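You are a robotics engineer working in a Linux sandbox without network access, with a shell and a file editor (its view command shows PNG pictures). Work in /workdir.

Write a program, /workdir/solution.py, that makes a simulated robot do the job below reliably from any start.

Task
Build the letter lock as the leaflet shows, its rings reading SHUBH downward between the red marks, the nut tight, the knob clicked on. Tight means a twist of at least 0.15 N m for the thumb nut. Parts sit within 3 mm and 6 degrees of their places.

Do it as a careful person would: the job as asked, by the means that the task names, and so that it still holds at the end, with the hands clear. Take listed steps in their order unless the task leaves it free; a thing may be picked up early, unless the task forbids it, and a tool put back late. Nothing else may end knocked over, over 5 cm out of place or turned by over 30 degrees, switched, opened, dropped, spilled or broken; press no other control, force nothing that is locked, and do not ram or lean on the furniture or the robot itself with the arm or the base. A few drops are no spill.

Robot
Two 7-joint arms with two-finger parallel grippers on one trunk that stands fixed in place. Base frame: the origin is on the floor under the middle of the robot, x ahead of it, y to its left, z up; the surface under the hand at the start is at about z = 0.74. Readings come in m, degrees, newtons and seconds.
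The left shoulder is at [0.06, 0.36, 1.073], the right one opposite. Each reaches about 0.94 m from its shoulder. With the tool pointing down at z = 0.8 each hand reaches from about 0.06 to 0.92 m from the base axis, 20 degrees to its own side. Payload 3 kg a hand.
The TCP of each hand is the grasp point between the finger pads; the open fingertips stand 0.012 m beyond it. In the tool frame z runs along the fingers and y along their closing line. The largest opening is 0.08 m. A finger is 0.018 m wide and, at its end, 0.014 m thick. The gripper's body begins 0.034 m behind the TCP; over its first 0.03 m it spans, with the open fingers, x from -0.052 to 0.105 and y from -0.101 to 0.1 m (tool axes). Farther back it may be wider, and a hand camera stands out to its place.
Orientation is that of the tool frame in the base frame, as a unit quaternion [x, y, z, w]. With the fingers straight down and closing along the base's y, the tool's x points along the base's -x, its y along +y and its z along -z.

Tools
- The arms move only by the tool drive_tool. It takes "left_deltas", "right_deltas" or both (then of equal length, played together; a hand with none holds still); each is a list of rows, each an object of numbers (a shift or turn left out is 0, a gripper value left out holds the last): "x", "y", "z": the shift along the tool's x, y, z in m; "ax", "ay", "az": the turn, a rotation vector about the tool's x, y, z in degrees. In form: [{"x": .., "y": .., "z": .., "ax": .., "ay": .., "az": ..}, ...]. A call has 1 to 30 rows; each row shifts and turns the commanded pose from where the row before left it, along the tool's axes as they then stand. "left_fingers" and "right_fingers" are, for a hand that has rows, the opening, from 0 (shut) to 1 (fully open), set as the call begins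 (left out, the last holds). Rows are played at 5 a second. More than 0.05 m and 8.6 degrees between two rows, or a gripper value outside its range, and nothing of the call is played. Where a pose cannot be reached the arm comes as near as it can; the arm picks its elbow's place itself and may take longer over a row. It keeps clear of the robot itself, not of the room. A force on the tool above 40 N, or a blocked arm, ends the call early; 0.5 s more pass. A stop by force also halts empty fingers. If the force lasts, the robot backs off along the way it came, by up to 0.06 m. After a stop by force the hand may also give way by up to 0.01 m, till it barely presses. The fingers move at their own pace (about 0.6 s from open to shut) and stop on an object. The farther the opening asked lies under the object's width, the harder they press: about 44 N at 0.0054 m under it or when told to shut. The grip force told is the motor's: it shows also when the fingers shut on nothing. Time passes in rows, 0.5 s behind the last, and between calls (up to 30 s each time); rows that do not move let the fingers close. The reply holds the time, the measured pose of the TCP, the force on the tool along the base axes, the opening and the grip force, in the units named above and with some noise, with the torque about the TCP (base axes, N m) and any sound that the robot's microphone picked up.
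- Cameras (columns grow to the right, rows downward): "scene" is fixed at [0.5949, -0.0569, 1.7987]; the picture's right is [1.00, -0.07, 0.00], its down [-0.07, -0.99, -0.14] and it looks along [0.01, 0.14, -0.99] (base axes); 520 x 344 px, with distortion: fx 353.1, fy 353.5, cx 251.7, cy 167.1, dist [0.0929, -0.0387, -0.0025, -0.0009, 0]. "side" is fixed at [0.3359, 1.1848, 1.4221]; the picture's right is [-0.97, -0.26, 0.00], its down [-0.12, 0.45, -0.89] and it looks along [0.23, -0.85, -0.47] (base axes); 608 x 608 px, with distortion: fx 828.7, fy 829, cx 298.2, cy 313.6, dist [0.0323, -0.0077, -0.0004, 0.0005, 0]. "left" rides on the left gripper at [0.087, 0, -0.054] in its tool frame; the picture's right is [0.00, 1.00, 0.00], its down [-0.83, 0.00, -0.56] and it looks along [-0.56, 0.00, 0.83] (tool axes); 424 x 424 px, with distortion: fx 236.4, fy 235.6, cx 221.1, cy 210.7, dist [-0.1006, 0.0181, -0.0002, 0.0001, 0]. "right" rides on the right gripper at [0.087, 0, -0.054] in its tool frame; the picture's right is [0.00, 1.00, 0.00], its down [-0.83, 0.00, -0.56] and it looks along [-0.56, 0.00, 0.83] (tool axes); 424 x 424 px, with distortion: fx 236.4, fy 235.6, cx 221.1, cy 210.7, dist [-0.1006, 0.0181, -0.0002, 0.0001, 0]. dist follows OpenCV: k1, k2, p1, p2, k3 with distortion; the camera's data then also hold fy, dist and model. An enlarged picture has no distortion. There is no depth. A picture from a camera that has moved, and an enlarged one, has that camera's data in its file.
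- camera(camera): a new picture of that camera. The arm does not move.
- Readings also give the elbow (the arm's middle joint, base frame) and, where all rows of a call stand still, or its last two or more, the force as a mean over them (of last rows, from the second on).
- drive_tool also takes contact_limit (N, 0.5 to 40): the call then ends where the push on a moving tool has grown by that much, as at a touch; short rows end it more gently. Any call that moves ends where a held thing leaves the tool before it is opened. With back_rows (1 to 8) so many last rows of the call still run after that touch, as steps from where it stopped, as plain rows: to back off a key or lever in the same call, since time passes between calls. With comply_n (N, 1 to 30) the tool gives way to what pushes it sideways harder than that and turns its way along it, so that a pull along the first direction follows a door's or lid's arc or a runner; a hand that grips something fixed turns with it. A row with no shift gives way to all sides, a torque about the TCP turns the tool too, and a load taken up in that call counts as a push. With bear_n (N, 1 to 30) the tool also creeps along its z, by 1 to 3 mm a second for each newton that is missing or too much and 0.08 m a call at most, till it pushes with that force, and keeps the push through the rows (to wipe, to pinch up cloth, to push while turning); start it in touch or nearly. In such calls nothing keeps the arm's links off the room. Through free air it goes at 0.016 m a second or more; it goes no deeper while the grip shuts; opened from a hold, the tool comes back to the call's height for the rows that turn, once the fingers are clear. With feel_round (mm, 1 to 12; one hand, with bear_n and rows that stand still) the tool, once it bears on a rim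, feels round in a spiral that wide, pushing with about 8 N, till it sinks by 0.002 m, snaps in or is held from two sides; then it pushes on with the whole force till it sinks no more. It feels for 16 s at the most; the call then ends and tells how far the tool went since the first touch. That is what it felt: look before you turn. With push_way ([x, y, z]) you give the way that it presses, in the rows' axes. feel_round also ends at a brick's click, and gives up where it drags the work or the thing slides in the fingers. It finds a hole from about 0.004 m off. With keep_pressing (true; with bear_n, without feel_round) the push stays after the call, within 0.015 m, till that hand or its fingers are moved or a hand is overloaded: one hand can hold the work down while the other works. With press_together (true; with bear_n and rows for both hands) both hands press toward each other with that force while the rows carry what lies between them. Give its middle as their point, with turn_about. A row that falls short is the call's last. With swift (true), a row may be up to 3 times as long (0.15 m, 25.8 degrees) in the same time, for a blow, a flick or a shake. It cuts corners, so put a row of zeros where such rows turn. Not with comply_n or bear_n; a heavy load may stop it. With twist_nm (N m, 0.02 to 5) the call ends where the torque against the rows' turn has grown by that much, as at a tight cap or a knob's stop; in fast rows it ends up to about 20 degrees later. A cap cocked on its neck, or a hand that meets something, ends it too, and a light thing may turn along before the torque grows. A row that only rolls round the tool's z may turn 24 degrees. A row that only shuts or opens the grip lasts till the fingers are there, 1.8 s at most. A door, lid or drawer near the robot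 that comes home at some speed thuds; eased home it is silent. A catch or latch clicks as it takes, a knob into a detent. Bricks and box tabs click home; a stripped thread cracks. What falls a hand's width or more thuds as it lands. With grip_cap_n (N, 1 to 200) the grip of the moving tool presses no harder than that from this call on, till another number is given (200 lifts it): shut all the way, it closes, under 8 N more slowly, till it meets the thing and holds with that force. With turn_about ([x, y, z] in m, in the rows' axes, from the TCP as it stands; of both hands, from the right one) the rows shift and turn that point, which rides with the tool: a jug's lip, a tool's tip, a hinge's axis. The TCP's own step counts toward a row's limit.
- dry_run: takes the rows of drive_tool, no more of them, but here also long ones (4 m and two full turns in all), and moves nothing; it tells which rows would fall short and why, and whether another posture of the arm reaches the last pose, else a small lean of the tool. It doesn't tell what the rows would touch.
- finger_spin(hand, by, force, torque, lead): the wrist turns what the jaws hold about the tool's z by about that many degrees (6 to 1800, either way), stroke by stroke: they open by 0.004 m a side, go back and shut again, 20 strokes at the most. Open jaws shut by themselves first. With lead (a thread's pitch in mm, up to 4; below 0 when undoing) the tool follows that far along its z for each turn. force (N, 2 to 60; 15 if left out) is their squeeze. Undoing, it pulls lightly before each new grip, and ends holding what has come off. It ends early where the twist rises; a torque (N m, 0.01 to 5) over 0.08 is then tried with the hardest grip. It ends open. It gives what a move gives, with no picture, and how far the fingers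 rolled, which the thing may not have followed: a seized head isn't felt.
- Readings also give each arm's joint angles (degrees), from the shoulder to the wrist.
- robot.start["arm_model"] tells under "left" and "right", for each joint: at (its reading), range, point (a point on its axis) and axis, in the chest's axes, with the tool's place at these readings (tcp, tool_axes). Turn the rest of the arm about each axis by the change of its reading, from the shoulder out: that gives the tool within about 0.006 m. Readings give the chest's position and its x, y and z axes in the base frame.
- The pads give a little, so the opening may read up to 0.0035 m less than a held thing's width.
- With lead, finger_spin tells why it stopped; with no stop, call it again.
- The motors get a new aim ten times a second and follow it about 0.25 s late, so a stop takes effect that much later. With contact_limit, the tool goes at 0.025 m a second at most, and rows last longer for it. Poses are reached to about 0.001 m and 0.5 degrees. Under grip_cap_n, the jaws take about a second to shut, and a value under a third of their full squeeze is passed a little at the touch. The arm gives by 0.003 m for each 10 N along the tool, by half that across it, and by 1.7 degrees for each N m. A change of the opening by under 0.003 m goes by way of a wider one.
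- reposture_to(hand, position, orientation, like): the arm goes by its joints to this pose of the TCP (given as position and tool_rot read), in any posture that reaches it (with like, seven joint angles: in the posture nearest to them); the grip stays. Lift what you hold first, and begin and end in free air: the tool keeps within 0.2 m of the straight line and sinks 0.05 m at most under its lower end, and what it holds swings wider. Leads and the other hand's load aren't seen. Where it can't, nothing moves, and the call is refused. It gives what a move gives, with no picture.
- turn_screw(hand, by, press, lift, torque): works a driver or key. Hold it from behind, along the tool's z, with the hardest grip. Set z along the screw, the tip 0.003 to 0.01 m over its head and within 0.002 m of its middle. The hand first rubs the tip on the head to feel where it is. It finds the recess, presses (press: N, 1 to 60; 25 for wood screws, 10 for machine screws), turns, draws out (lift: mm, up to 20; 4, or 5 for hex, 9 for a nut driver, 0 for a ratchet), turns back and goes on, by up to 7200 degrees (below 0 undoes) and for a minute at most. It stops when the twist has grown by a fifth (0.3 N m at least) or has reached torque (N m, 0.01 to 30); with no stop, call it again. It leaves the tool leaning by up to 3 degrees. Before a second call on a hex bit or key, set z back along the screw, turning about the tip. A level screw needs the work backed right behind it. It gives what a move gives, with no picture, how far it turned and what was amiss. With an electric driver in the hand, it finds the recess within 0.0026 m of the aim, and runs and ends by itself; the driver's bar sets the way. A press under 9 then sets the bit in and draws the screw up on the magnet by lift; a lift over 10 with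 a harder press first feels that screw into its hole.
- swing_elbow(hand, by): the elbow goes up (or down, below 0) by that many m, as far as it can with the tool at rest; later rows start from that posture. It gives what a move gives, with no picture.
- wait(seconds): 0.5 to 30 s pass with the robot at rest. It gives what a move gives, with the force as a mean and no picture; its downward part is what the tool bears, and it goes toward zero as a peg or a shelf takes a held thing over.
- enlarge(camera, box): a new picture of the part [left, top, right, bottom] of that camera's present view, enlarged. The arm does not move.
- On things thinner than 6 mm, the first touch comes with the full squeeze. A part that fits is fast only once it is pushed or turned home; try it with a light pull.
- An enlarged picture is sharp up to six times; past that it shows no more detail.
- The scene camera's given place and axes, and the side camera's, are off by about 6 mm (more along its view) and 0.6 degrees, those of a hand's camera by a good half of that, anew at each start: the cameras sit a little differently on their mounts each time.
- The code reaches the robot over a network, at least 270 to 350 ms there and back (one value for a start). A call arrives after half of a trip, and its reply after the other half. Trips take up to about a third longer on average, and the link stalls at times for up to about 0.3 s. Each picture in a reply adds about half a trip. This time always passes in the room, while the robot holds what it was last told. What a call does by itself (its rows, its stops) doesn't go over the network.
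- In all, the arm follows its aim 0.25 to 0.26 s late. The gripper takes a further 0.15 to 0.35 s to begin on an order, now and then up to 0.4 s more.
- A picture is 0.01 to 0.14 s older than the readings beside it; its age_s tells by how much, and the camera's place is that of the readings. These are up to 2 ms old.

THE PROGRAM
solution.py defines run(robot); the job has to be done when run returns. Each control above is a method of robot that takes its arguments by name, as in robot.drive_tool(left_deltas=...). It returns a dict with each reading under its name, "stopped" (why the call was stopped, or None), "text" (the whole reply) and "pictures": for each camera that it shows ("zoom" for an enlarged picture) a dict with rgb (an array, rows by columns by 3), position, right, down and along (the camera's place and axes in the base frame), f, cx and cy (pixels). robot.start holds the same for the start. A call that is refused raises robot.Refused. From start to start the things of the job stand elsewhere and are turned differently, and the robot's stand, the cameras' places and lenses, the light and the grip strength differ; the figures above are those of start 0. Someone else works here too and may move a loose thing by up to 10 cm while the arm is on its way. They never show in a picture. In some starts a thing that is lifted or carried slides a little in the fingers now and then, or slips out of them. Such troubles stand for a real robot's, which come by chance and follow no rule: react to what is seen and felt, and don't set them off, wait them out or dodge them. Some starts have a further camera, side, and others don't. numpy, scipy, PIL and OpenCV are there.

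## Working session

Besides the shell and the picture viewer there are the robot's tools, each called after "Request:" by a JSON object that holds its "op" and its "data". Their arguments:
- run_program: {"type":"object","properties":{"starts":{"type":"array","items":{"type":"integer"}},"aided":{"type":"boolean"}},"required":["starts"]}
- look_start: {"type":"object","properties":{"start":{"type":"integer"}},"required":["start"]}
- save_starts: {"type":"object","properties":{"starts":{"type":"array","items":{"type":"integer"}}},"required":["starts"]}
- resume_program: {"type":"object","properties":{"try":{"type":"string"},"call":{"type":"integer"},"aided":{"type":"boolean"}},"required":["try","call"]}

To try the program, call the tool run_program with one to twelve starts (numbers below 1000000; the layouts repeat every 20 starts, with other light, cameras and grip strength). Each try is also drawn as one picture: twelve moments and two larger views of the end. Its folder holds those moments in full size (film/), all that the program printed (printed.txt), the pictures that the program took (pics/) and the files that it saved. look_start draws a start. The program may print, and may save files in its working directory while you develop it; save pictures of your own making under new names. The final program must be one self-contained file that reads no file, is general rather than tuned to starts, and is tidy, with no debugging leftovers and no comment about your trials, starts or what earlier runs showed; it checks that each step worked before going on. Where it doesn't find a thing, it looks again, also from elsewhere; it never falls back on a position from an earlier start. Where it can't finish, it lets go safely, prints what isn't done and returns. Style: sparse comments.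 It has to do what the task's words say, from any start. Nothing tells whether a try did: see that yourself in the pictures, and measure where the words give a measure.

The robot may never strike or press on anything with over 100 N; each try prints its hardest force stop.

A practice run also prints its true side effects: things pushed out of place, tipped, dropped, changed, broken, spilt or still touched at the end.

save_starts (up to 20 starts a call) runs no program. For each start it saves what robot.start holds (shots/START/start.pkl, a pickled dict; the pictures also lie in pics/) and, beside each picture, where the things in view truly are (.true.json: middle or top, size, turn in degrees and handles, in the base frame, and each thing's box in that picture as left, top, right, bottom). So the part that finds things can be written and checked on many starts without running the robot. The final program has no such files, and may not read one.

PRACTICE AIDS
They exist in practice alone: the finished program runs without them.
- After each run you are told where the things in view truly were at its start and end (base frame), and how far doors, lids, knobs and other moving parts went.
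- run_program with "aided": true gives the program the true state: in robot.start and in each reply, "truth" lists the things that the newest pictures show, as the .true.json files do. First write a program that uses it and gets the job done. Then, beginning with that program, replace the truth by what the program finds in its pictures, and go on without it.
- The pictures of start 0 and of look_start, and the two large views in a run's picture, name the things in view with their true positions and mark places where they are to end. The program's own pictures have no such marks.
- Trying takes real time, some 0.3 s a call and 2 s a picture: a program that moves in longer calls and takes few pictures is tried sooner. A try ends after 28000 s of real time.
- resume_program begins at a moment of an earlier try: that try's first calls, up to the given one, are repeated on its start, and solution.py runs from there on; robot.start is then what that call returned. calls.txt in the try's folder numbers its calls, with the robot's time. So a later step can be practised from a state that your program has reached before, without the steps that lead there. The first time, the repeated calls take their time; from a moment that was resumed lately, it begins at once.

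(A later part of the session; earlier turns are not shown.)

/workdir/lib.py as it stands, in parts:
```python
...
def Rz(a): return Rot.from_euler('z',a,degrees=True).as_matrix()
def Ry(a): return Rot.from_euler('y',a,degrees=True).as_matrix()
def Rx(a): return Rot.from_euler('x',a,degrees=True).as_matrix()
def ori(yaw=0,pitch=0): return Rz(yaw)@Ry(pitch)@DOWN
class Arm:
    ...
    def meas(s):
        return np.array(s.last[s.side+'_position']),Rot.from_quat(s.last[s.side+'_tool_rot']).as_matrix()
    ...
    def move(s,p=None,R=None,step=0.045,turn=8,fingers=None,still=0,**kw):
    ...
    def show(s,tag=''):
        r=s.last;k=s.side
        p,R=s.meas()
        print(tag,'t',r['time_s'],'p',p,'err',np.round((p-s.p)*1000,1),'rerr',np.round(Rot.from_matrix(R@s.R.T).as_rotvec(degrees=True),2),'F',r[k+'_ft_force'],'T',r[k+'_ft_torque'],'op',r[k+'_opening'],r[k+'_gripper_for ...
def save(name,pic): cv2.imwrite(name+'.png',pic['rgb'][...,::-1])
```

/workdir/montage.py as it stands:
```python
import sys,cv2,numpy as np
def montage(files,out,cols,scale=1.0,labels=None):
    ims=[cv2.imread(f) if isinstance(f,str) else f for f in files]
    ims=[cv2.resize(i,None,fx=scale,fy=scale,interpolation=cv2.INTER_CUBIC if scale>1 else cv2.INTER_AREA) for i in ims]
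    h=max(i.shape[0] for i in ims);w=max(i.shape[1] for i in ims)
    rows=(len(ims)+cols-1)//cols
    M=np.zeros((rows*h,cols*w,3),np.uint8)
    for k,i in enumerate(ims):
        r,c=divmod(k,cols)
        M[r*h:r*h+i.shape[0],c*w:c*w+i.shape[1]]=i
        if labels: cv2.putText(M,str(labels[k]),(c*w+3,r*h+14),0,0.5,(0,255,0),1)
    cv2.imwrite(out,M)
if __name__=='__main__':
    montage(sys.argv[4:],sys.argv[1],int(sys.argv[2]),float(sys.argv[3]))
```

Request:
{"op": "run_program", "data": {"starts": [0], "aided": true}}

```text
start 0: the program ran to its end; ended at 4 s after 5 calls; force stops 0; side effects: none; picture: runs/002_start0/film.png
truly, at the start (base frame, m): steel hub middle [0.564, 0.2, 0.764], turned 131.0 degrees; letter ring middle [0.574, -0.037, 0.763], turned -20.0 degrees; steel hub middle [0.574, 0.281, 0.764], turned -90.0 degrees; letter ring middle [0.574, -0.115, 0.763], turned 110.0 degrees; steel hub middle [0.574, 0.349, 0.764], turned -90.0 degrees; letter ring middle [0.574, -0.193, 0.763], turned -130.0 degrees; steel hub middle [0.629, 0.236, 0.764], turned -122.0 degrees; letter ring middle [0.649, -0.076, 0.763], turned 40.0 degrees; steel hub middle [0.637, 0.306, 0.764], turned 150.0 degrees; letter ring middle [0.649, -0.154, 0.763], turned -70.0 degrees; copper spacer middle [0.464, 0.38, 0.744], turned 6.0 degrees; shackle bar middle [0.734, -0.052, 0.811], turned -90.0 degrees; end plate middle [0.734, 0.25, 0.771], turned -90.0 degrees; thumb nut middle [0.717, -0.112, 0.767], turned 77.0 degrees; bar knob middle [0.734, -0.192, 0.771], turned -90.0 degrees; lock spindle middle [0.629, 0.095, 0.812], turned -90.0 degrees
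truly, at the end (base frame, m): steel hub middle [0.564, 0.2, 0.764], turned 131.0 degrees; letter ring middle [0.574, -0.037, 0.763], turned -20.0 degrees; steel hub middle [0.574, 0.281, 0.764], turned -90.0 degrees; letter ring middle [0.574, -0.115, 0.763], turned 110.0 degrees; steel hub middle [0.574, 0.349, 0.764], turned -90.0 degrees; letter ring middle [0.574, -0.193, 0.763], turned -130.0 degrees; steel hub middle [0.629, 0.236, 0.764], turned -122.0 degrees; letter ring middle [0.649, -0.076, 0.763], turned 40.0 degrees; steel hub middle [0.637, 0.306, 0.764], turned 150.0 degrees; letter ring middle [0.649, -0.154, 0.763], turned -70.0 degrees; copper spacer middle [0.464, 0.38, 0.744], turned 6.0 degrees; shackle bar middle [0.734, -0.052, 0.811], turned -90.0 degrees; end plate middle [0.734, 0.25, 0.771], turned -90.0 degrees; thumb nut middle [0.717, -0.112, 0.767], turned 77.0 degrees; bar knob middle [0.734, -0.192, 0.771], turned -90.0 degrees; letter lock leaflet middle [0.933, 0.25, 0.873], turned -89.0 degrees
 t 1.7 p [0.7208 0.24   1.0198] err [ 0.8  0.  -0.2] rerr [0.21 0.07 0.14] F [-0.5, -0.1, 0.2] T [0.02, 0.03, -0.01] op 0.0801 0.1 J [5.7, 17.4, 5.4, 107.6, -6.9, 40.7, 15.4] None
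time_s: 1.7
left_position: [0.7208, 0.24, 1.0198]
left_tool_rot: [-0.001, 0.992, 0.002, 0.13]
left_ft_force: [-0.5, -0.1, 0.2]
left_ft_torque: [0.02, 0.03, -0.01]
left_opening: 0.0801
left_gripper_force: 0.1
left_joint angles: [5.7, 17.4, 5.4, 107.6, -6.9, 40.7, 15.4]
left_elbow: [0.2277, 0.3368, 1.3522]
right_position: [0.5341, -0.1454, 1.0194]
right_tool_rot: [0.0, 1.0, 0.0, 0.001]
right_ft_force: [-0.5, 0.6, 0.8]
right_ft_torque: [0.04, -0.01, -0.01]
right_opening: 0.08
right_gripper_force: 0.1
right_joint angles: [19.7, -1.2, 4.6, 128.1, 0.1, 53.1, 24.2]
right_elbow: [0.1286, -0.3263, 1.3898]
left joints allow a turn about the tool's z of: [250.0, -110.0]
chest position: [-0.0001, -0.0001, 1.0729]
chest axes: [[1.0, 0.0, 0.0002], [0.0, 1.0, 0.0001], [-0.0002, -0.0001, 1.0]]
dict_keys(['stopped', 'text', 'time_s', 'left_position', 'left_tool_rot', 'left_ft_force', 'left_ft_torque', 'left_opening', 'left_gripper_force', 'left_joint angles', 'left_elbow', 'right_position', 'right_tool_rot', 'right_ft_force', 'right_ft_torque', 'right_opening', 'right_gripper_force', 'right_joint angles', 'right_elbow', "left joints allow a turn about the tool's z of", 'chest position', 'chest axes', 'truth', 'pictures']) []
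taken
1.20 times; it has an f, cx and cy of its own
{'position': array([0.6234, 0.24  , 1.0483]), 'right': array([-0.003,  1.   , -0.   ]), 'down': array([0.651 , 0.002 , 0.7591]), 'along': array([ 0.7591,  0.0023, -0.651 ]), 'f': 282.5, 'cx': 227.8, 'cy': 212.8, 'age_s': 0.019, 'rgb': (424, 424, 3)}
{'position': array([0.6233, 0.24  , 1.0483]), 'right': array([-0.0029,  1.    , -0.    ]), 'down': array([0.651 , 0.002 , 0.7591]), 'along': array([ 0.7591,  0.0022, -0.651 ]), 'f': 984.1, 'cx': 301.7, 'cy': 257.6, 'age_s': 0.048, 'rgb': (424, 424, 3)}
{'position': array([0.6233, 0.24  , 1.0483]), 'right': array([-0.0029,  1.    , -0.    ]), 'down': array([0.6511, 0.0019, 0.7591]), 'along': array([ 0.759 ,  0.0022, -0.6511]), 'f': 987.9, 'cx': 302.1, 'cy': 363.8, 'age_s': 0.047, 'rgb': (424, 424, 3)}
```

```bash
cd /workdir; ls runs/002_start0 runs/002_start0/pics; cat runs/002_start0/calls.txt; python3 montage.py v/a.png 2 1.5 runs/002_start0/pics/00[1-9]*.png
```

```text
runs/002_start0:
calls.txt
film
film.png
pics
printed.txt
solution.py

runs/002_start0/pics:
000_left.json
000_left.png
000_right.json
000_right.png
000_scene.json
000_scene.png
000_side.json
000_side.png
002_left.json
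002_left.png
003_zoom.json
003_zoom.png
004_zoom.json
004_zoom.png
005_zoom.json
005_zoom.png
1 1.7 s drive_tool
2 2.0 s camera
3 2.5 s enlarge
4 3.0 s enlarge
5 3.5 s enlarge
```

View /workdir/v/a.png

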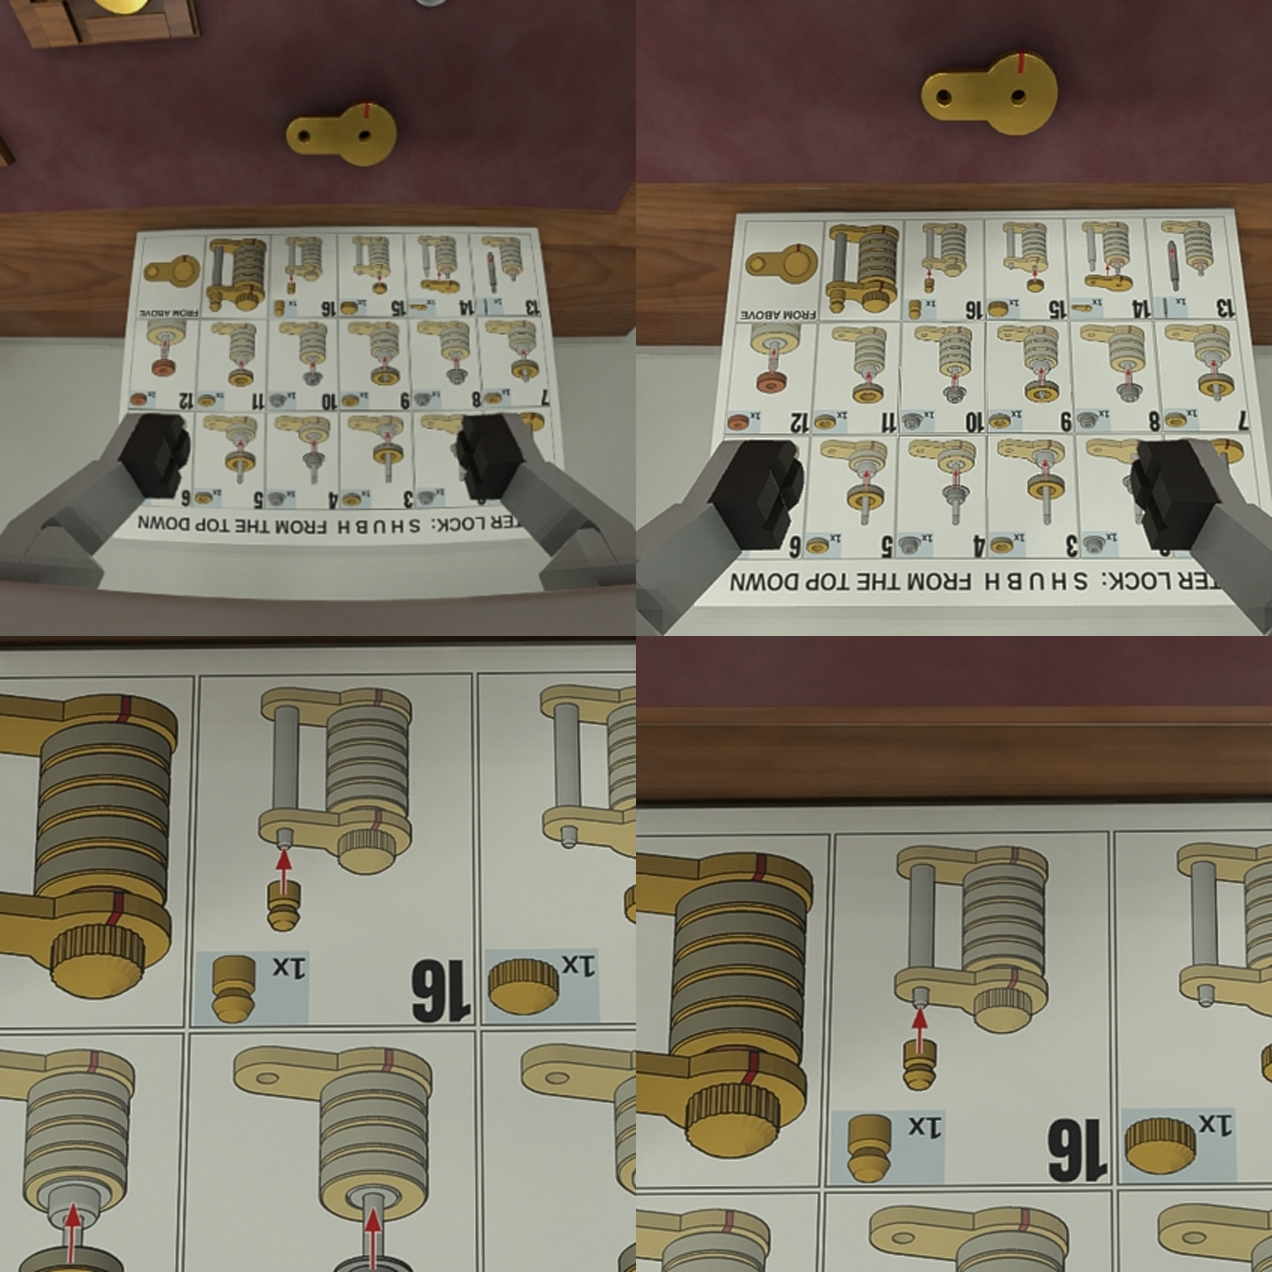

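```bash
cd /workdir; cat >> lib.py <<'E'
CAM_P=np.array([0.087,0,-0.054])
CAM_R=np.array([[0,1,0],[-0.826,0,-0.5637],[-0.5637,0,0.826]]).T
def proj(pic,P):
    P=np.atleast_2d(P)-pic['position']
    z=P@pic['along'];x=P@pic['right']/z;y=P@pic['down']/z
    if 'dist' in pic:
        k1,k2,p1,p2,k3=pic['dist'];r=x*x+y*y;s=1+k1*r+k2*r*r+k3*r**3
        x,y=x*s+2*p1*x*y+p2*(r+2*x*x),y*s+p1*(r+2*y*y)+2*p2*x*y
    return np.c_[pic['f']*x+pic['cx'],pic.get('fy',pic['f'])*y+pic['cy']]
def campic(arm):
    p,R=arm.meas();C=R@CAM_R
    d=dict(arm.robot.start['pictures'][arm.side]);d.update(position=p+R@CAM_P,right=C[:,0],down=C[:,1],along=C[:,2]);return d
def zoom(arm,P,half):
    c=campic(arm);u=proj(c,P)[0];h=max(35,c['f']*half/((P-c['position'])@c['along']))
    b=np.clip([u[0]-h,u[1]-h,u[0]+h,u[1]+h],0,423)
    return arm.robot.enlarge(camera=arm.side,box=[int(v) for v in b])['pictures']['zoom']
def look(arm,P,R,dist,up=0.0):
    C=R@CAM_R
    d=C[:,2]-up*C[:,1];d/=np.linalg.norm(d)
    return arm.move(np.array(P)-dist*d-R@CAM_P,R,still=1)
E
cat > solution.py <<'E'
import sys; sys.path.insert(0,'/workdir')
from lib import *
def run(robot):
    L=Arm(robot,'left');Rr=Arm(robot,'right')
    r=L.move([0.70,0.25,1.06],ori(0,-25)); L.show()
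    pic=robot.camera(camera='left')['pictures']['left']
    up=np.array([0.5,0,0.866]); c=np.array([0.93,0.25,0.873])
    k=0
    for a in (0.075,0.0,-0.08):
        for b in (0.125,0,-0.125):
            save(f'leaf{k}',zoom(L,c+a*up+[0,b,0],0.07));k+=1
    T={}
    for t in robot.start['truth']: T.setdefault(t['name'],[]).append(np.array(t['centre']))
    k=0
    Rr.move([0.5,-0.35,1.05])
    for name,half in (('end plate',.05),('steel hub',.025),('lock spindle',.07),('copper spacer',.025)):
        P=T[name][0]
        for pitch in (20,-25):
            look(L,P,ori(0,pitch),0.22);L.show(name)
            save(f'part{k:02d}',zoom(L,P,half));k+=1
    L.move([0.5,0.35,1.05],ori())
    for name,half in (('letter ring',.03),('thumb nut',.025),('bar knob',.025),('shackle bar',.06)):
        P=T[name][0]
        for pitch in (20,-25):
            look(Rr,P,ori(0,pitch),0.22);Rr.show(name)
            save(f'part{k:02d}',zoom(Rr,P,half));k+=1
E
```

```text
(no output)
```

Request:
{"op": "run_program", "data": {"starts": [0], "aided": true}}

```text
start 0: the program ran to its end; ended at 60 s after 45 calls; force stops 0; side effects: none; picture: runs/003_start0/film.png
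truly, at the start (base frame, m): steel hub middle [0.564, 0.2, 0.764], turned 131.0 degrees; letter ring middle [0.574, -0.037, 0.763], turned -20.0 degrees; steel hub middle [0.574, 0.281, 0.764], turned -90.0 degrees; letter ring middle [0.574, -0.115, 0.763], turned 110.0 degrees; steel hub middle [0.574, 0.349, 0.764], turned -90.0 degrees; letter ring middle [0.574, -0.193, 0.763], turned -130.0 degrees; steel hub middle [0.629, 0.236, 0.764], turned -122.0 degrees; letter ring middle [0.649, -0.076, 0.763], turned 40.0 degrees; steel hub middle [0.637, 0.306, 0.764], turned 150.0 degrees; letter ring middle [0.649, -0.154, 0.763], turned -70.0 degrees; copper spacer middle [0.464, 0.38, 0.744], turned 6.0 degrees; shackle bar middle [0.734, -0.052, 0.811], turned -90.0 degrees; end plate middle [0.734, 0.25, 0.771], turned -90.0 degrees; thumb nut middle [0.717, -0.112, 0.767], turned 77.0 degrees; bar knob middle [0.734, -0.192, 0.771], turned -90.0 degrees; lock spindle middle [0.629, 0.095, 0.812], turned -90.0 degrees
truly, at the end (base frame, m): steel hub middle [0.564, 0.2, 0.764], turned 131.0 degrees; letter ring middle [0.574, -0.037, 0.763], turned -20.0 degrees; steel hub middle [0.574, 0.281, 0.764], turned -90.0 degrees; letter ring middle [0.574, -0.115, 0.763], turned 110.0 degrees; steel hub middle [0.574, 0.349, 0.764], turned -90.0 degrees; letter ring middle [0.574, -0.193, 0.763], turned -130.0 degrees; steel hub middle [0.629, 0.236, 0.764], turned -122.0 degrees; letter ring middle [0.649, -0.076, 0.763], turned 40.0 degrees; steel hub middle [0.637, 0.306, 0.764], turned 150.0 degrees; letter ring middle [0.649, -0.154, 0.763], turned -70.0 degrees; copper spacer middle [0.464, 0.38, 0.744], turned 6.0 degrees; shackle bar middle [0.734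, -0.052, 0.811], turned -90.0 degrees; end plate middle [0.734, 0.25, 0.771], turned -90.0 degrees; thumb nut middle [0.717, -0.112, 0.767], turned 77.0 degrees; bar knob middle [0.734, -0.192, 0.771], turned -90.0 degrees; lock spindle middle [0.629, 0.095, 0.812], turned -90.0 degrees
0.8 -1.1  0.1] rerr [0.   0.04 0.  ] F [0.0, -0.4, 0.3] T [-0.02, -0.01, -0.02] op 0.0801 0.1 J [27.3, 7.4, -15.1, 148.6, -90.6, 3.4, 102.6] None
lock spindle t 22.6 p [0.6379 0.0947 0.9442] err [-0.  -0.3 -0.5] rerr [-0.11  0.04  0.02] F [-0.4, 0.5, -0.6] T [-0.03, -0.01, -0.01] op 0.0801 0.0 J [12.1, 34.5, 13.1, 86.6, 0.8, 78.0, 23.8] None
lock spindle t 25.4 p [0.5421 0.0955 0.9119] err [ 0.6  0.5 -0.2] rerr [-0.02  0.04  0.11] F [-0.4, -0.4, 0.1] T [0.02, 0.01, 0.01] op 0.0801 0.1 J [28.6, 10.3, -2.6, 137.7, -48.0, 13.9, 71.3] None
copper spacer t 28.2 p [0.4726 0.3796 0.8774] err [-0.3 -0.4  0.7] rerr [-0.11  0.04  0.02] F [-1.0, 0.1, -0.2] T [0.01, 0.0, -0.05] op 0.0801 0.0 J [1.1, 7.0, -3.5, 139.5, -0.4, 53.5, -2.2] None
copper spacer t 33.3 p [0.377  0.3801 0.8441] err [ 0.5  0.1 -0. ] rerr [ 0.22 -0.07  0.05] F [-0.4, 0.5, -0.8] T [-0.01, 0.01, 0.03] op 0.0801 0.0 J [109.8, 28.9, -89.0, 167.5, 124.3, 21.5, -95.4] None
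letter ring t 38.9 p [ 0.5829 -0.0383  0.8957] err [-0.  -1.3  0. ] rerr [0.   0.17 0.  ] F [0.3, -0.2, -0.3] T [-0.02, 0.01, 0.0] op 0.08 0.0 J [23.2, 33.1, 6.8, 95.8, 6.4, 69.1, 26.1] None
letter ring t 41.7 p [ 0.4859 -0.0368  0.8633] err [-0.6  0.2  0.2] rerr [ 0.11 -0.18  0.02] F [0.2, -0.3, 0.3] T [-0.02, -0.03, 0.01] op 0.08 0.0 J [62.8, 17.3, -28.1, 138.5, -50.1, 8.9, 85.8] None
thumb nut t 44.7 p [ 0.7253 -0.1135  0.8986] err [-0.6 -1.5 -1.1] rerr [-0.07  0.04  0.25] F [0.9, 0.2, 0.3] T [-0.01, 0.04, 0.01] op 0.08 0.1 J [16.8, 54.9, 3.2, 56.9, 3.7, 87.3, 18.1] None
thumb nut t 47.5 p [ 0.6291 -0.1125  0.8669] err [-0.4 -0.5 -0.2] rerr [ 0.   -0.07  0.  ] F [0.2, -0.1, -0.5] T [0.01, 0.01, -0.01] op 0.08 0.2 J [40.9, 26.0, -18.7, 126.4, -22.3, 6.4, 47.2] None
bar knob t 50.3 p [ 0.7429 -0.1927  0.9039] err [-0.  -0.7  0.2] rerr [ 0.02 -0.08  0.11] F [0.1, 0.4, 0.7] T [0.02, 0.02, 0.01] op 0.08 0.1 J [10.7, 53.1, 3.2, 59.1, 1.8, 87.2, 12.6] None
bar knob t 53.0 p [ 0.6455 -0.1927  0.871 ] err [-1.  -0.7 -0.1] rerr [ 0.22 -0.07  0.05] F [-0.3, 0.0, 0.3] T [0.03, -0.02, -0.01] op 0.08 0.0 J [29.0, 23.7, -14.6, 129.9, -18.8, 3.1, 35.3] None
shackle bar t 56.1 p [ 0.7371 -0.0602  0.9393] err [-5.8 -8.2 -4.4] rerr [ 0.02 -2.51  0.11] F [-1.2, 0.1, 1.2] T [0.02, -0.04, -0.02] op 0.08 0.1 J [20.2, 66.1, 5.4, 31.0, 1.8, 99.2, 23.1] None
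shackle bar t 59.1 p [ 0.6422 -0.06    0.9023] err [-4.3 -8.  -8.8] rerr [ 0.02 -2.54 -0.11] F [-0.6, -0.7, -1.2] T [0.03, -0.01, 0.01] op 0.08 0.0 J [41.4, 25.3, -15.5, 119.7, -29.0, 13.0, 55.9] None
```

```bash
cd /workdir; ls runs/003_start0; python3 -c "
from montage import *
montage([cv2.imread(f'runs/003_start0/leaf{k}.png')[::-1,::-1] for k in range(9)],'v/a.png',3,1.2)
montage([cv2.imread(f'runs/003_start0/part{k:02d}.png')[::-1,::-1] for k in range(16)],'v/b.png',4,1.0)
"
```

```text
calls.txt
film
film.png
leaf0.png
leaf1.png
leaf2.png
leaf3.png
leaf4.png
leaf5.png
leaf6.png
leaf7.png
leaf8.png
part00.png
part01.png
part02.png
part03.png
part04.png
part05.png
part06.png
part07.png
part08.png
part09.png
part10.png
part11.png
part12.png
part13.png
part14.png
part15.png
pics
printed.txt
solution.py
```

View /workdir/v/a.png

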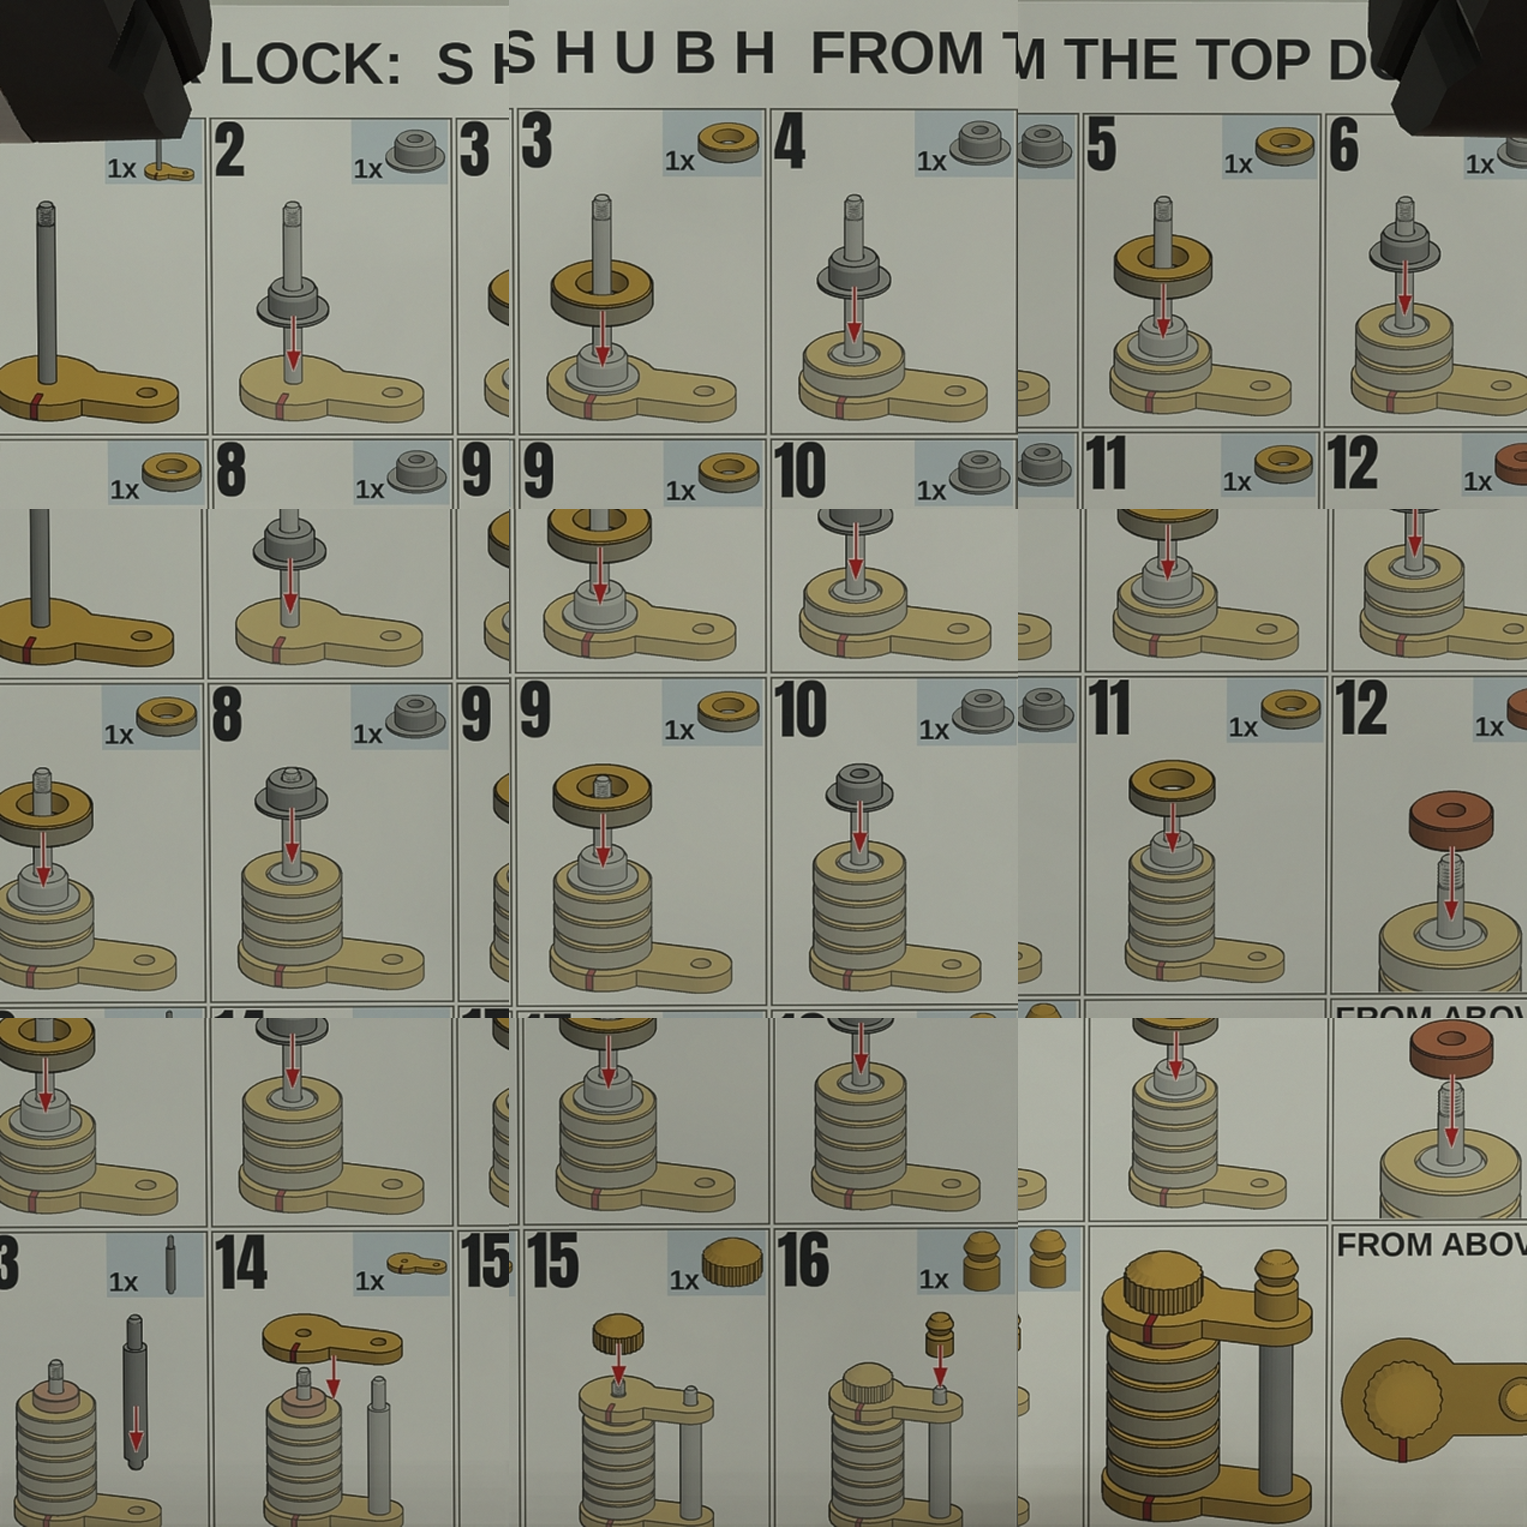

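View /workdir/v/b.png

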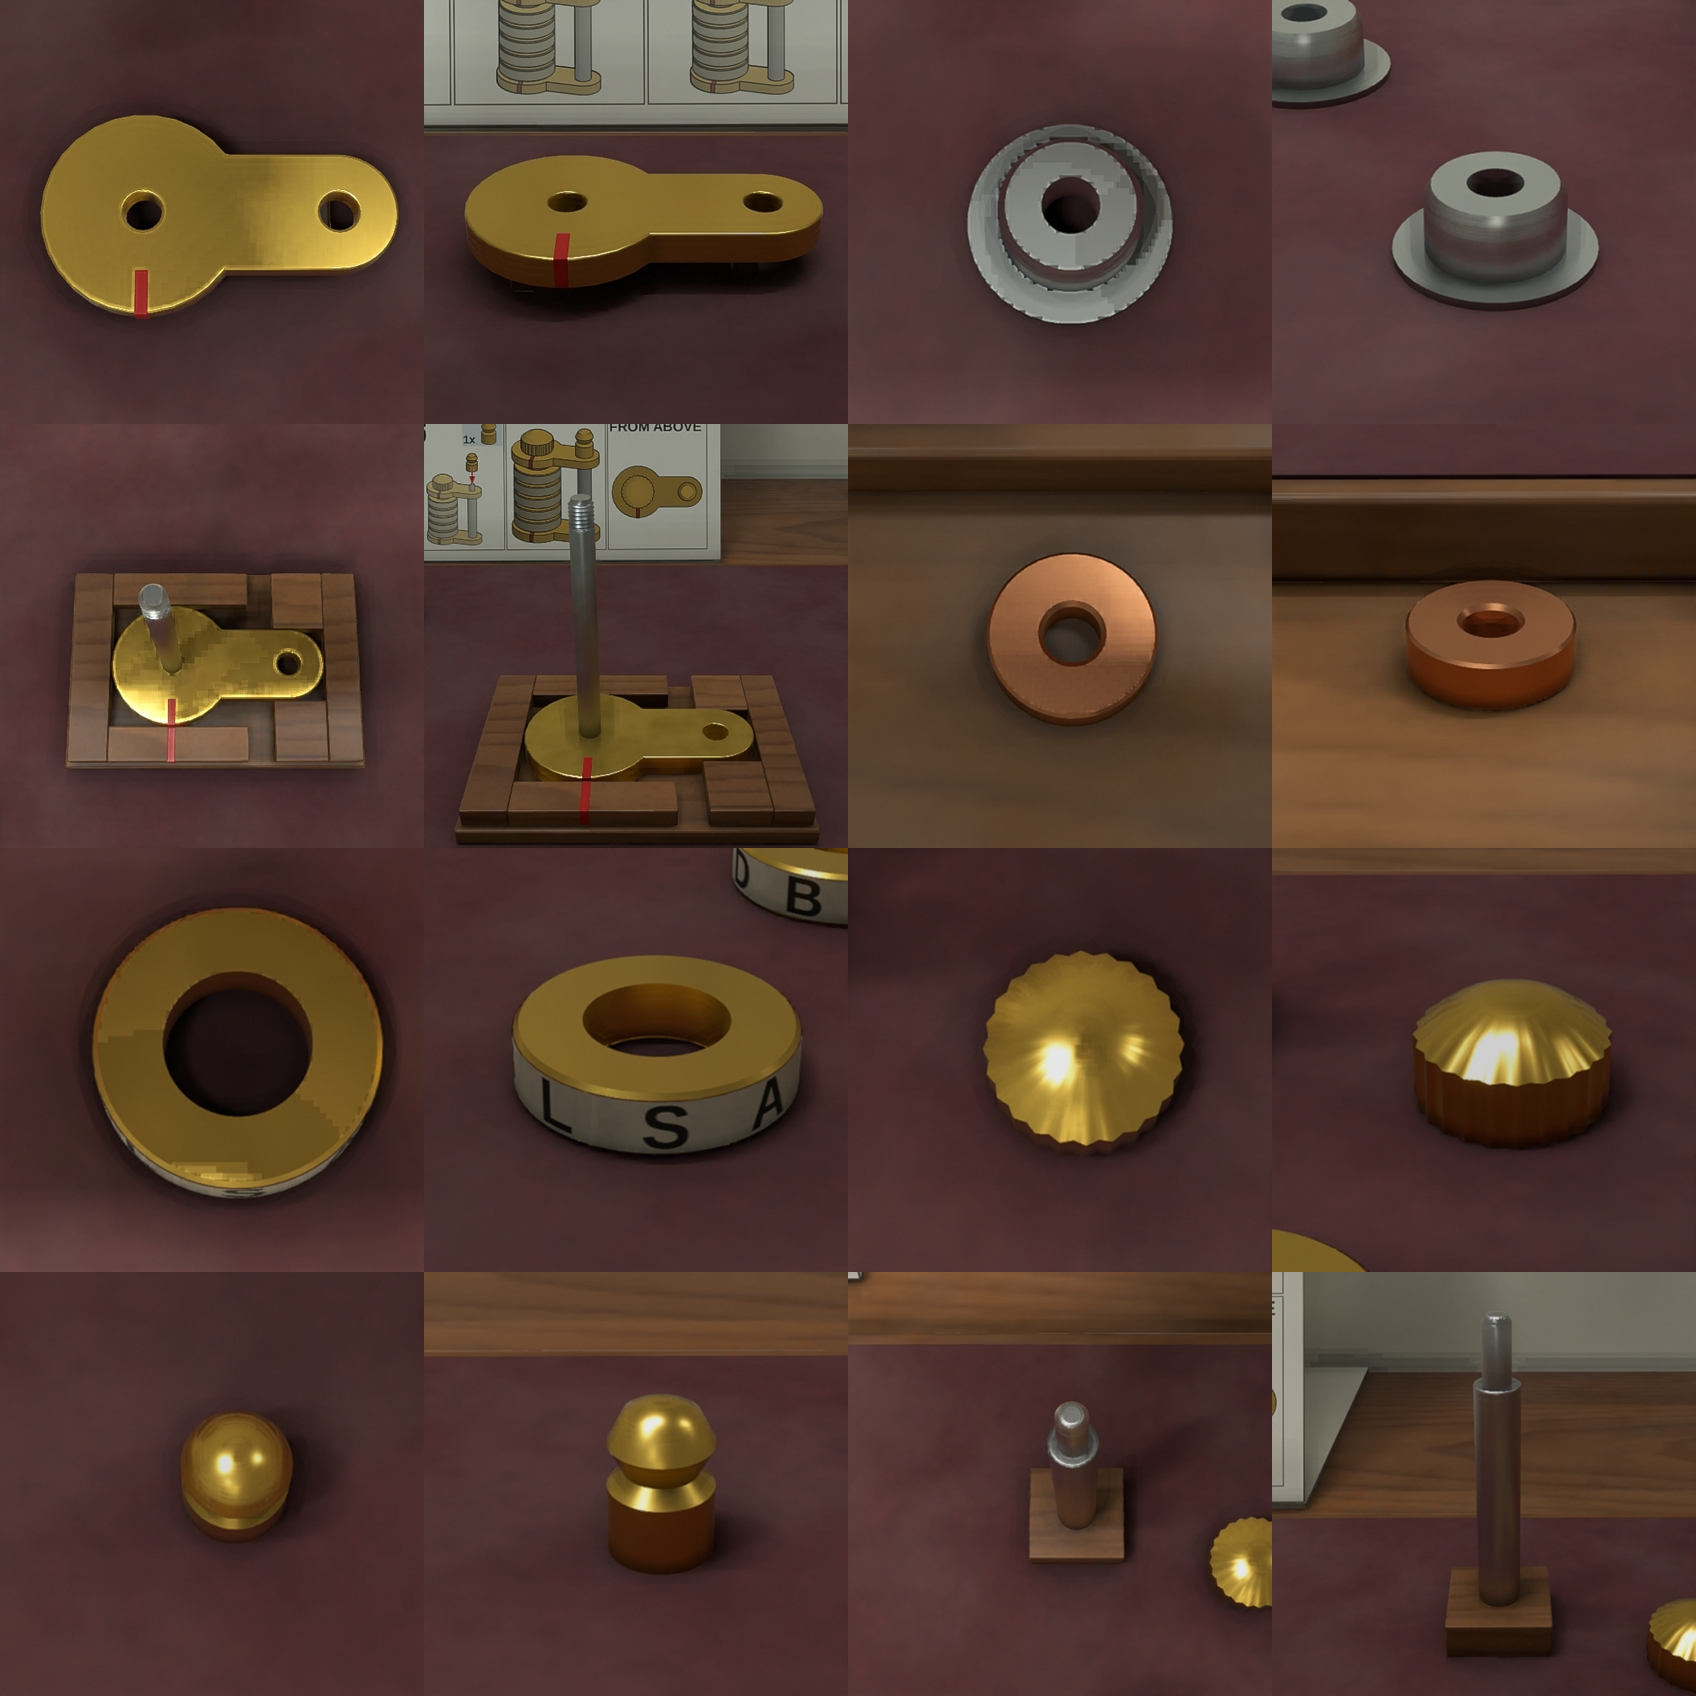

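```bash
cd /workdir; cat > solution.py <<'E'
import sys; sys.path.insert(0,'/workdir')
from lib import *
import pickle
def run(robot):
    L=Arm(robot,'left');Rr=Arm(robot,'right')
    L.move([0.45,0.45,1.1])
    rings=[t for t in robot.start['truth'] if t['name']=='letter ring']
    c=np.mean([t['centre'] for t in rings],0)
    out=[]
    for yaw in (-100,-50,0,50,100,150,180):
        look(Rr,c,ori(yaw,-5),0.27);Rr.show(yaw)
        for t in rings:
            out.append((yaw,t,zoom(Rr,np.array(t['centre']),0.03)))
    pickle.dump(out,open('rings.pkl','wb'))
E
python3 -c "
import json,pickle,glob,numpy as np
for i in range(20):
    T={}
    for f in glob.glob(f'shots/{i}/pics/*.true.json'):
        for t in json.load(open(f))['things']: T[(t['name'],tuple(t['centre']))]=t
    s=np.array([k[1] for k in T if k[0]=='lock spindle'][0])
    print(i,[(*np.round((np.array(k[1])-s)[:2]*1000).astype(int).tolist(),int(T[k]['yaw'])) for k in sorted(T) if k[0]=='letter ring'])
"
```

```text
0 [(-55, -288, -130), (-55, -210, 110), (-55, -132, -20), (20, -249, -70), (20, -171, 40)]
1 [(-68, -135, -79), (-55, -288, -130), (-55, -210, 110), (20, -249, -70), (20, -171, 40)]
2 [(-55, -288, -130), (-55, -210, 110), (-55, -132, -20), (20, -249, -70), (20, -171, 40)]
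3 [(-69, -208, -50), (-55, -288, -130), (-55, -132, -20), (20, -249, -70), (20, -171, 40)]
4 [(-55, -288, -130), (-55, -210, 110), (-55, -132, -20), (20, -249, -70), (20, -171, 40)]
5 [(-55, -288, -130), (-55, -210, 110), (-55, -132, -20), (20, -249, -70), (20, -171, 40)]
6 [(-55, -288, -130), (-55, -210, 110), (-55, -132, -20), (20, -249, -70), (20, -171, 40)]
7 [(-55, -288, -130), (-55, -210, 110), (-55, -132, -20), (20, -249, -70), (20, -171, 40)]
8 [(-55, -288, -130), (-55, -210, 110), (-55, -132, -20), (20, -249, -70), (20, -171, 40)]
9 [(-55, -288, -130), (-55, -210, 110), (-55, -132, -20), (20, -249, -70), (20, -171, 40)]
10 [(-73, -114, 122), (-60, -201, 0), (-55, -288, -130), (20, -249, -70), (20, -171, 40)]
11 [(-55, -288, -130), (-55, -210, 110), (-55, -132, -20), (20, -171, 40), (31, -255, -169)]
12 [(-64, -124, -68), (-62, -301, 50), (-55, -210, 110), (20, -249, -70), (20, -171, 40)]
13 [(-55, -288, -130), (-55, -210, 110), (-55, -132, -20), (20, -249, -70), (20, -171, 40)]
14 [(-75, -227, -41), (-55, -132, -20), (-47, -304, -131), (20, -171, 40), (30, -269, -60)]
15 [(-55, -288, -130), (-55, -210, 110), (-46, -134, -89), (20, -249, -70), (20, -171, 40)]
16 [(-55, -288, -130), (-55, -210, 110), (-55, -132, -20), (20, -249, -70), (20, -171, 40)]
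17 [(-55, -288, -130), (-55, -210, 110), (-55, -132, -20), (20, -249, -70), (20, -171, 40)]
18 [(-59, -304, 105), (-55, -210, 110), (-55, -132, -20), (20, -249, -70), (20, -171, 40)]
19 [(-55, -288, -130), (-55, -210, 110), (-55, -132, -20), (20, -249, -70), (20, -171, 40)]
```

Request:
{"op": "run_program", "data": {"starts": [0], "aided": true}}

```text
start 0: the program ran to its end; ended at 38 s after 43 calls; force stops 0; side effects: none; picture: runs/004_start0/film.png
truly, at the start (base frame, m): steel hub middle [0.564, 0.2, 0.764], turned 131.0 degrees; letter ring middle [0.574, -0.037, 0.763], turned -20.0 degrees; steel hub middle [0.574, 0.281, 0.764], turned -90.0 degrees; letter ring middle [0.574, -0.115, 0.763], turned 110.0 degrees; steel hub middle [0.574, 0.349, 0.764], turned -90.0 degrees; letter ring middle [0.574, -0.193, 0.763], turned -130.0 degrees; steel hub middle [0.629, 0.236, 0.764], turned -122.0 degrees; letter ring middle [0.649, -0.076, 0.763], turned 40.0 degrees; steel hub middle [0.637, 0.306, 0.764], turned 150.0 degrees; letter ring middle [0.649, -0.154, 0.763], turned -70.0 degrees; copper spacer middle [0.464, 0.38, 0.744], turned 6.0 degrees; shackle bar middle [0.734, -0.052, 0.811], turned -90.0 degrees; end plate middle [0.734, 0.25, 0.771], turned -90.0 degrees; thumb nut middle [0.717, -0.112, 0.767], turned 77.0 degrees; bar knob middle [0.734, -0.192, 0.771], turned -90.0 degrees; lock spindle middle [0.629, 0.095, 0.812], turned -90.0 degrees
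truly, at the end (base frame, m): steel hub middle [0.564, 0.2, 0.764], turned 131.0 degrees; letter ring middle [0.574, -0.037, 0.763], turned -20.0 degrees; steel hub middle [0.574, 0.281, 0.764], turned -90.0 degrees; letter ring middle [0.574, -0.115, 0.763], turned 110.0 degrees; steel hub middle [0.574, 0.349, 0.764], turned -90.0 degrees; letter ring middle [0.574, -0.193, 0.763], turned -130.0 degrees; steel hub middle [0.629, 0.236, 0.764], turned -122.0 degrees; letter ring middle [0.649, -0.076, 0.763], turned 40.0 degrees; steel hub middle [0.637, 0.306, 0.764], turned 150.0 degrees; letter ring middle [0.649, -0.154, 0.763], turned -70.0 degrees; copper spacer middle [0.464, 0.38, 0.744], turned 6.0 degrees; shackle bar middle [0.734, -0.052, 0.811], turned -90.0 degrees; end plate middle [0.734, 0.25, 0.771], turned -90.0 degrees; thumb nut middle [0.717, -0.112, 0.767], turned 77.0 degrees; bar knob middle [0.734, -0.192, 0.771], turned -90.0 degrees; lock spindle middle [0.629, 0.095, 0.812], turned -90.0 degrees
-100 t 5.5 p [ 0.6179 -0.0367  0.9256] err [ 0.1 -0.2 -0.1] rerr [ 0.21  0.11 -0.07] F [0.1, -0.2, 0.0] T [0.02, 0.02, -0.06] op 0.08 0.0 J [64.4, 33.6, -38.5, 101.2, 20.0, 56.3, 118.5] None
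-50 t 10.5 p [ 0.5529 -0.0549  0.9259] err [ 0.1 -0.9  0.2] rerr [ 0.02 -0.07  0.  ] F [0.7, -0.8, -0.2] T [-0.02, 0.02, 0.0] op 0.08 0.1 J [64.9, 18.9, -33.0, 120.7, 7.5, 43.0, 77.9] None
0 t 15.4 p [ 0.5244 -0.1158  0.926 ] err [ 0.1 -0.8  0.3] rerr [-0.01 -0.16  0.34] F [-0.1, -0.4, 0.2] T [0.0, 0.01, -0.01] op 0.08 0.0 J [56.2, 7.7, -27.9, 135.2, 2.2, 33.5, 26.6] None
50 t 20.3 p [ 0.5528 -0.1771  0.9245] err [ 0.  -1.1 -1.2] rerr [ 0.04  0.09 -0.15] F [0.0, -0.1, -0.1] T [0.01, -0.01, 0.0] op 0.08 0.1 J [43.7, 7.8, -23.5, 134.7, 10.1, 34.2, -37.5] None
100 t 25.3 p [ 0.6177 -0.1943  0.9245] err [-0.1 -0.8 -1.2] rerr [-0.21  0.11  0.16] F [-0.6, -0.5, 0.7] T [-0.01, -0.02, 0.02] op 0.08 0.1 J [34.6, 17.5, -19.5, 119.7, 15.2, 44.4, -95.3] None
150 t 30.3 p [ 0.6733 -0.1551  0.9251] err [ 0.3 -0.3 -0.6] rerr [-0.26  0.05 -0.04] F [-0.1, -0.2, -0.1] T [0.0, 0.0, 0.0] op 0.08 0.1 J [28.1, 28.4, -11.8, 100.9, 11.1, 55.2, -139.1] None
180 t 34.6 p [ 0.6836 -0.1155  0.925 ] err [-0.1 -0.5 -0.7] rerr [-0.34  0.04  0.01] F [0.0, 0.2, -0.8] T [0.02, -0.01, 0.01] op 0.08 0.0 J [26.0, 32.6, -5.8, 93.2, 5.4, 59.2, -162.1] None
```

```bash
cd /workdir; cat > unwrap.py <<'E'
from lib import *
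from montage import *
import pickle
out=pickle.load(open('runs/004_start0/rings.pkl','rb'))
rows=[];lab=[]
keys=sorted({tuple(t['centre']) for _,t,_ in out})
for k in keys:
    A=np.zeros((110,1080,3),np.uint8)
    best=np.zeros(1080)
    for yaw,t,pic in out:
        if tuple(t['centre'])!=k: continue
        th=np.radians(np.arange(1080)/3+t['yaw']);z=0.763+(55-np.arange(110))*0.000128*1.3
        TH,Z=np.meshgrid(th,z)
        P=np.c_[k[0]+0.022*np.cos(TH.ravel()),k[1]+0.022*np.sin(TH.ravel()),Z.ravel()]
        uv=proj(pic,P).reshape(110,1080,2).astype(np.float32)
        im=cv2.remap(pic['rgb'],uv[...,0],uv[...,1],cv2.INTER_LINEAR)
        v=pic['position']-np.array(k);v/=np.linalg.norm(v)
        w=np.cos(th)*v[0]+np.sin(th)*v[1];w=w/np.hypot(*v[:2])
        m=w>best;A[:,m]=im[:,m];best[m]=w[m]
    rows.append(A[...,::-1]);lab.append(f'{k}')
montage(rows,'v/a.png',1,1,lab)
E
python3 unwrap.py
```

```text
(no output)
```

View /workdir/v/a.png

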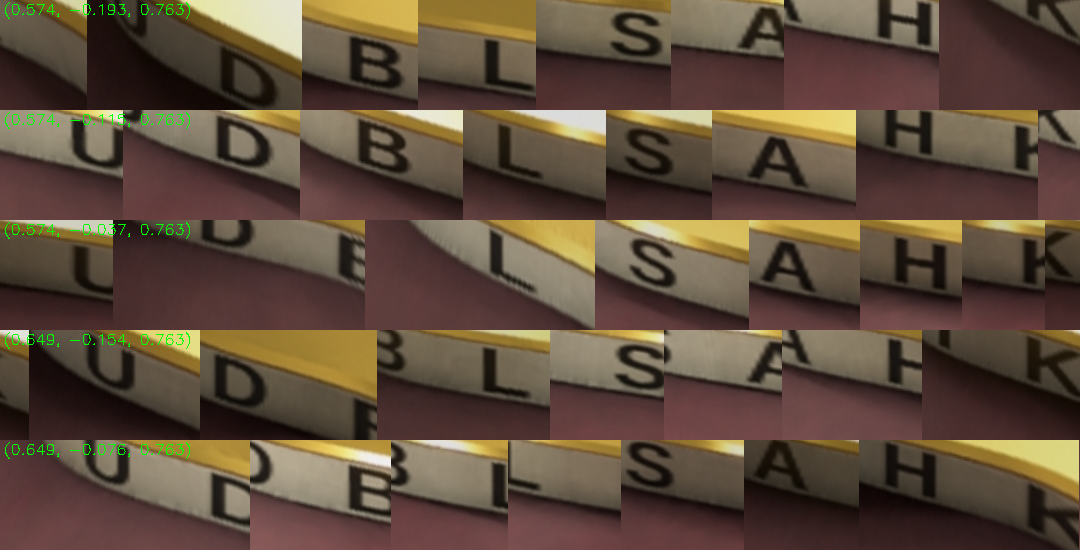

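```bash
cd /workdir; cat > solution.py <<'E'
import sys; sys.path.insert(0,'/workdir')
from lib import *
import pickle
def run(robot):
    L=Arm(robot,'left');Rr=Arm(robot,'right')
    Rr.move([0.45,-0.45,1.1])
    S=robot.start['pictures']['side']
    out=[]
    def shot(half=0.12,dz=0.04):
        p,R=L.meas()
        P=p-dz*R[:,2]
        u=proj(S,P)[0];h=S['f']*half/((P-S['position'])@S['along'])
        pic=robot.enlarge(camera='side',box=[int(v) for v in (u[0]-h,u[1]-h,u[0]+h,u[1]+h)])['pictures']['zoom']
        out.append((p,R,L.last['left_opening'],pic));save(f'h{len(out)}',pic)
    P=np.array([0.55,0.3,0.98])
    a=P-S['position'];a/=np.linalg.norm(a)
    z=np.array([0,0,-1.]);z-=a*(a@z);z/=np.linalg.norm(z)
    R1=np.c_[np.cross(-a,z),-a,z]
    L.move(P,R1,still=2);L.show();shot()
    R2=R1@Rz(90)
    L.move(P,R2,still=2);L.show();shot()
    L.move(fingers=0.3,still=6);L.show();shot()
    robot.camera(camera='left')
    L.move(fingers=0.0,still=6);L.show();shot(0.05,0.015)
    robot.camera(camera='left')
    L.move(R=R1@Rx(-50),fingers=0.5,still=6);L.show();shot()
    robot.camera(camera='left')
    L.move(R=R2@Ry(50),fingers=0.5,still=6);L.show();shot()
    pickle.dump(out,open('hand.pkl','wb'))
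E
```

```text
(no output)
```

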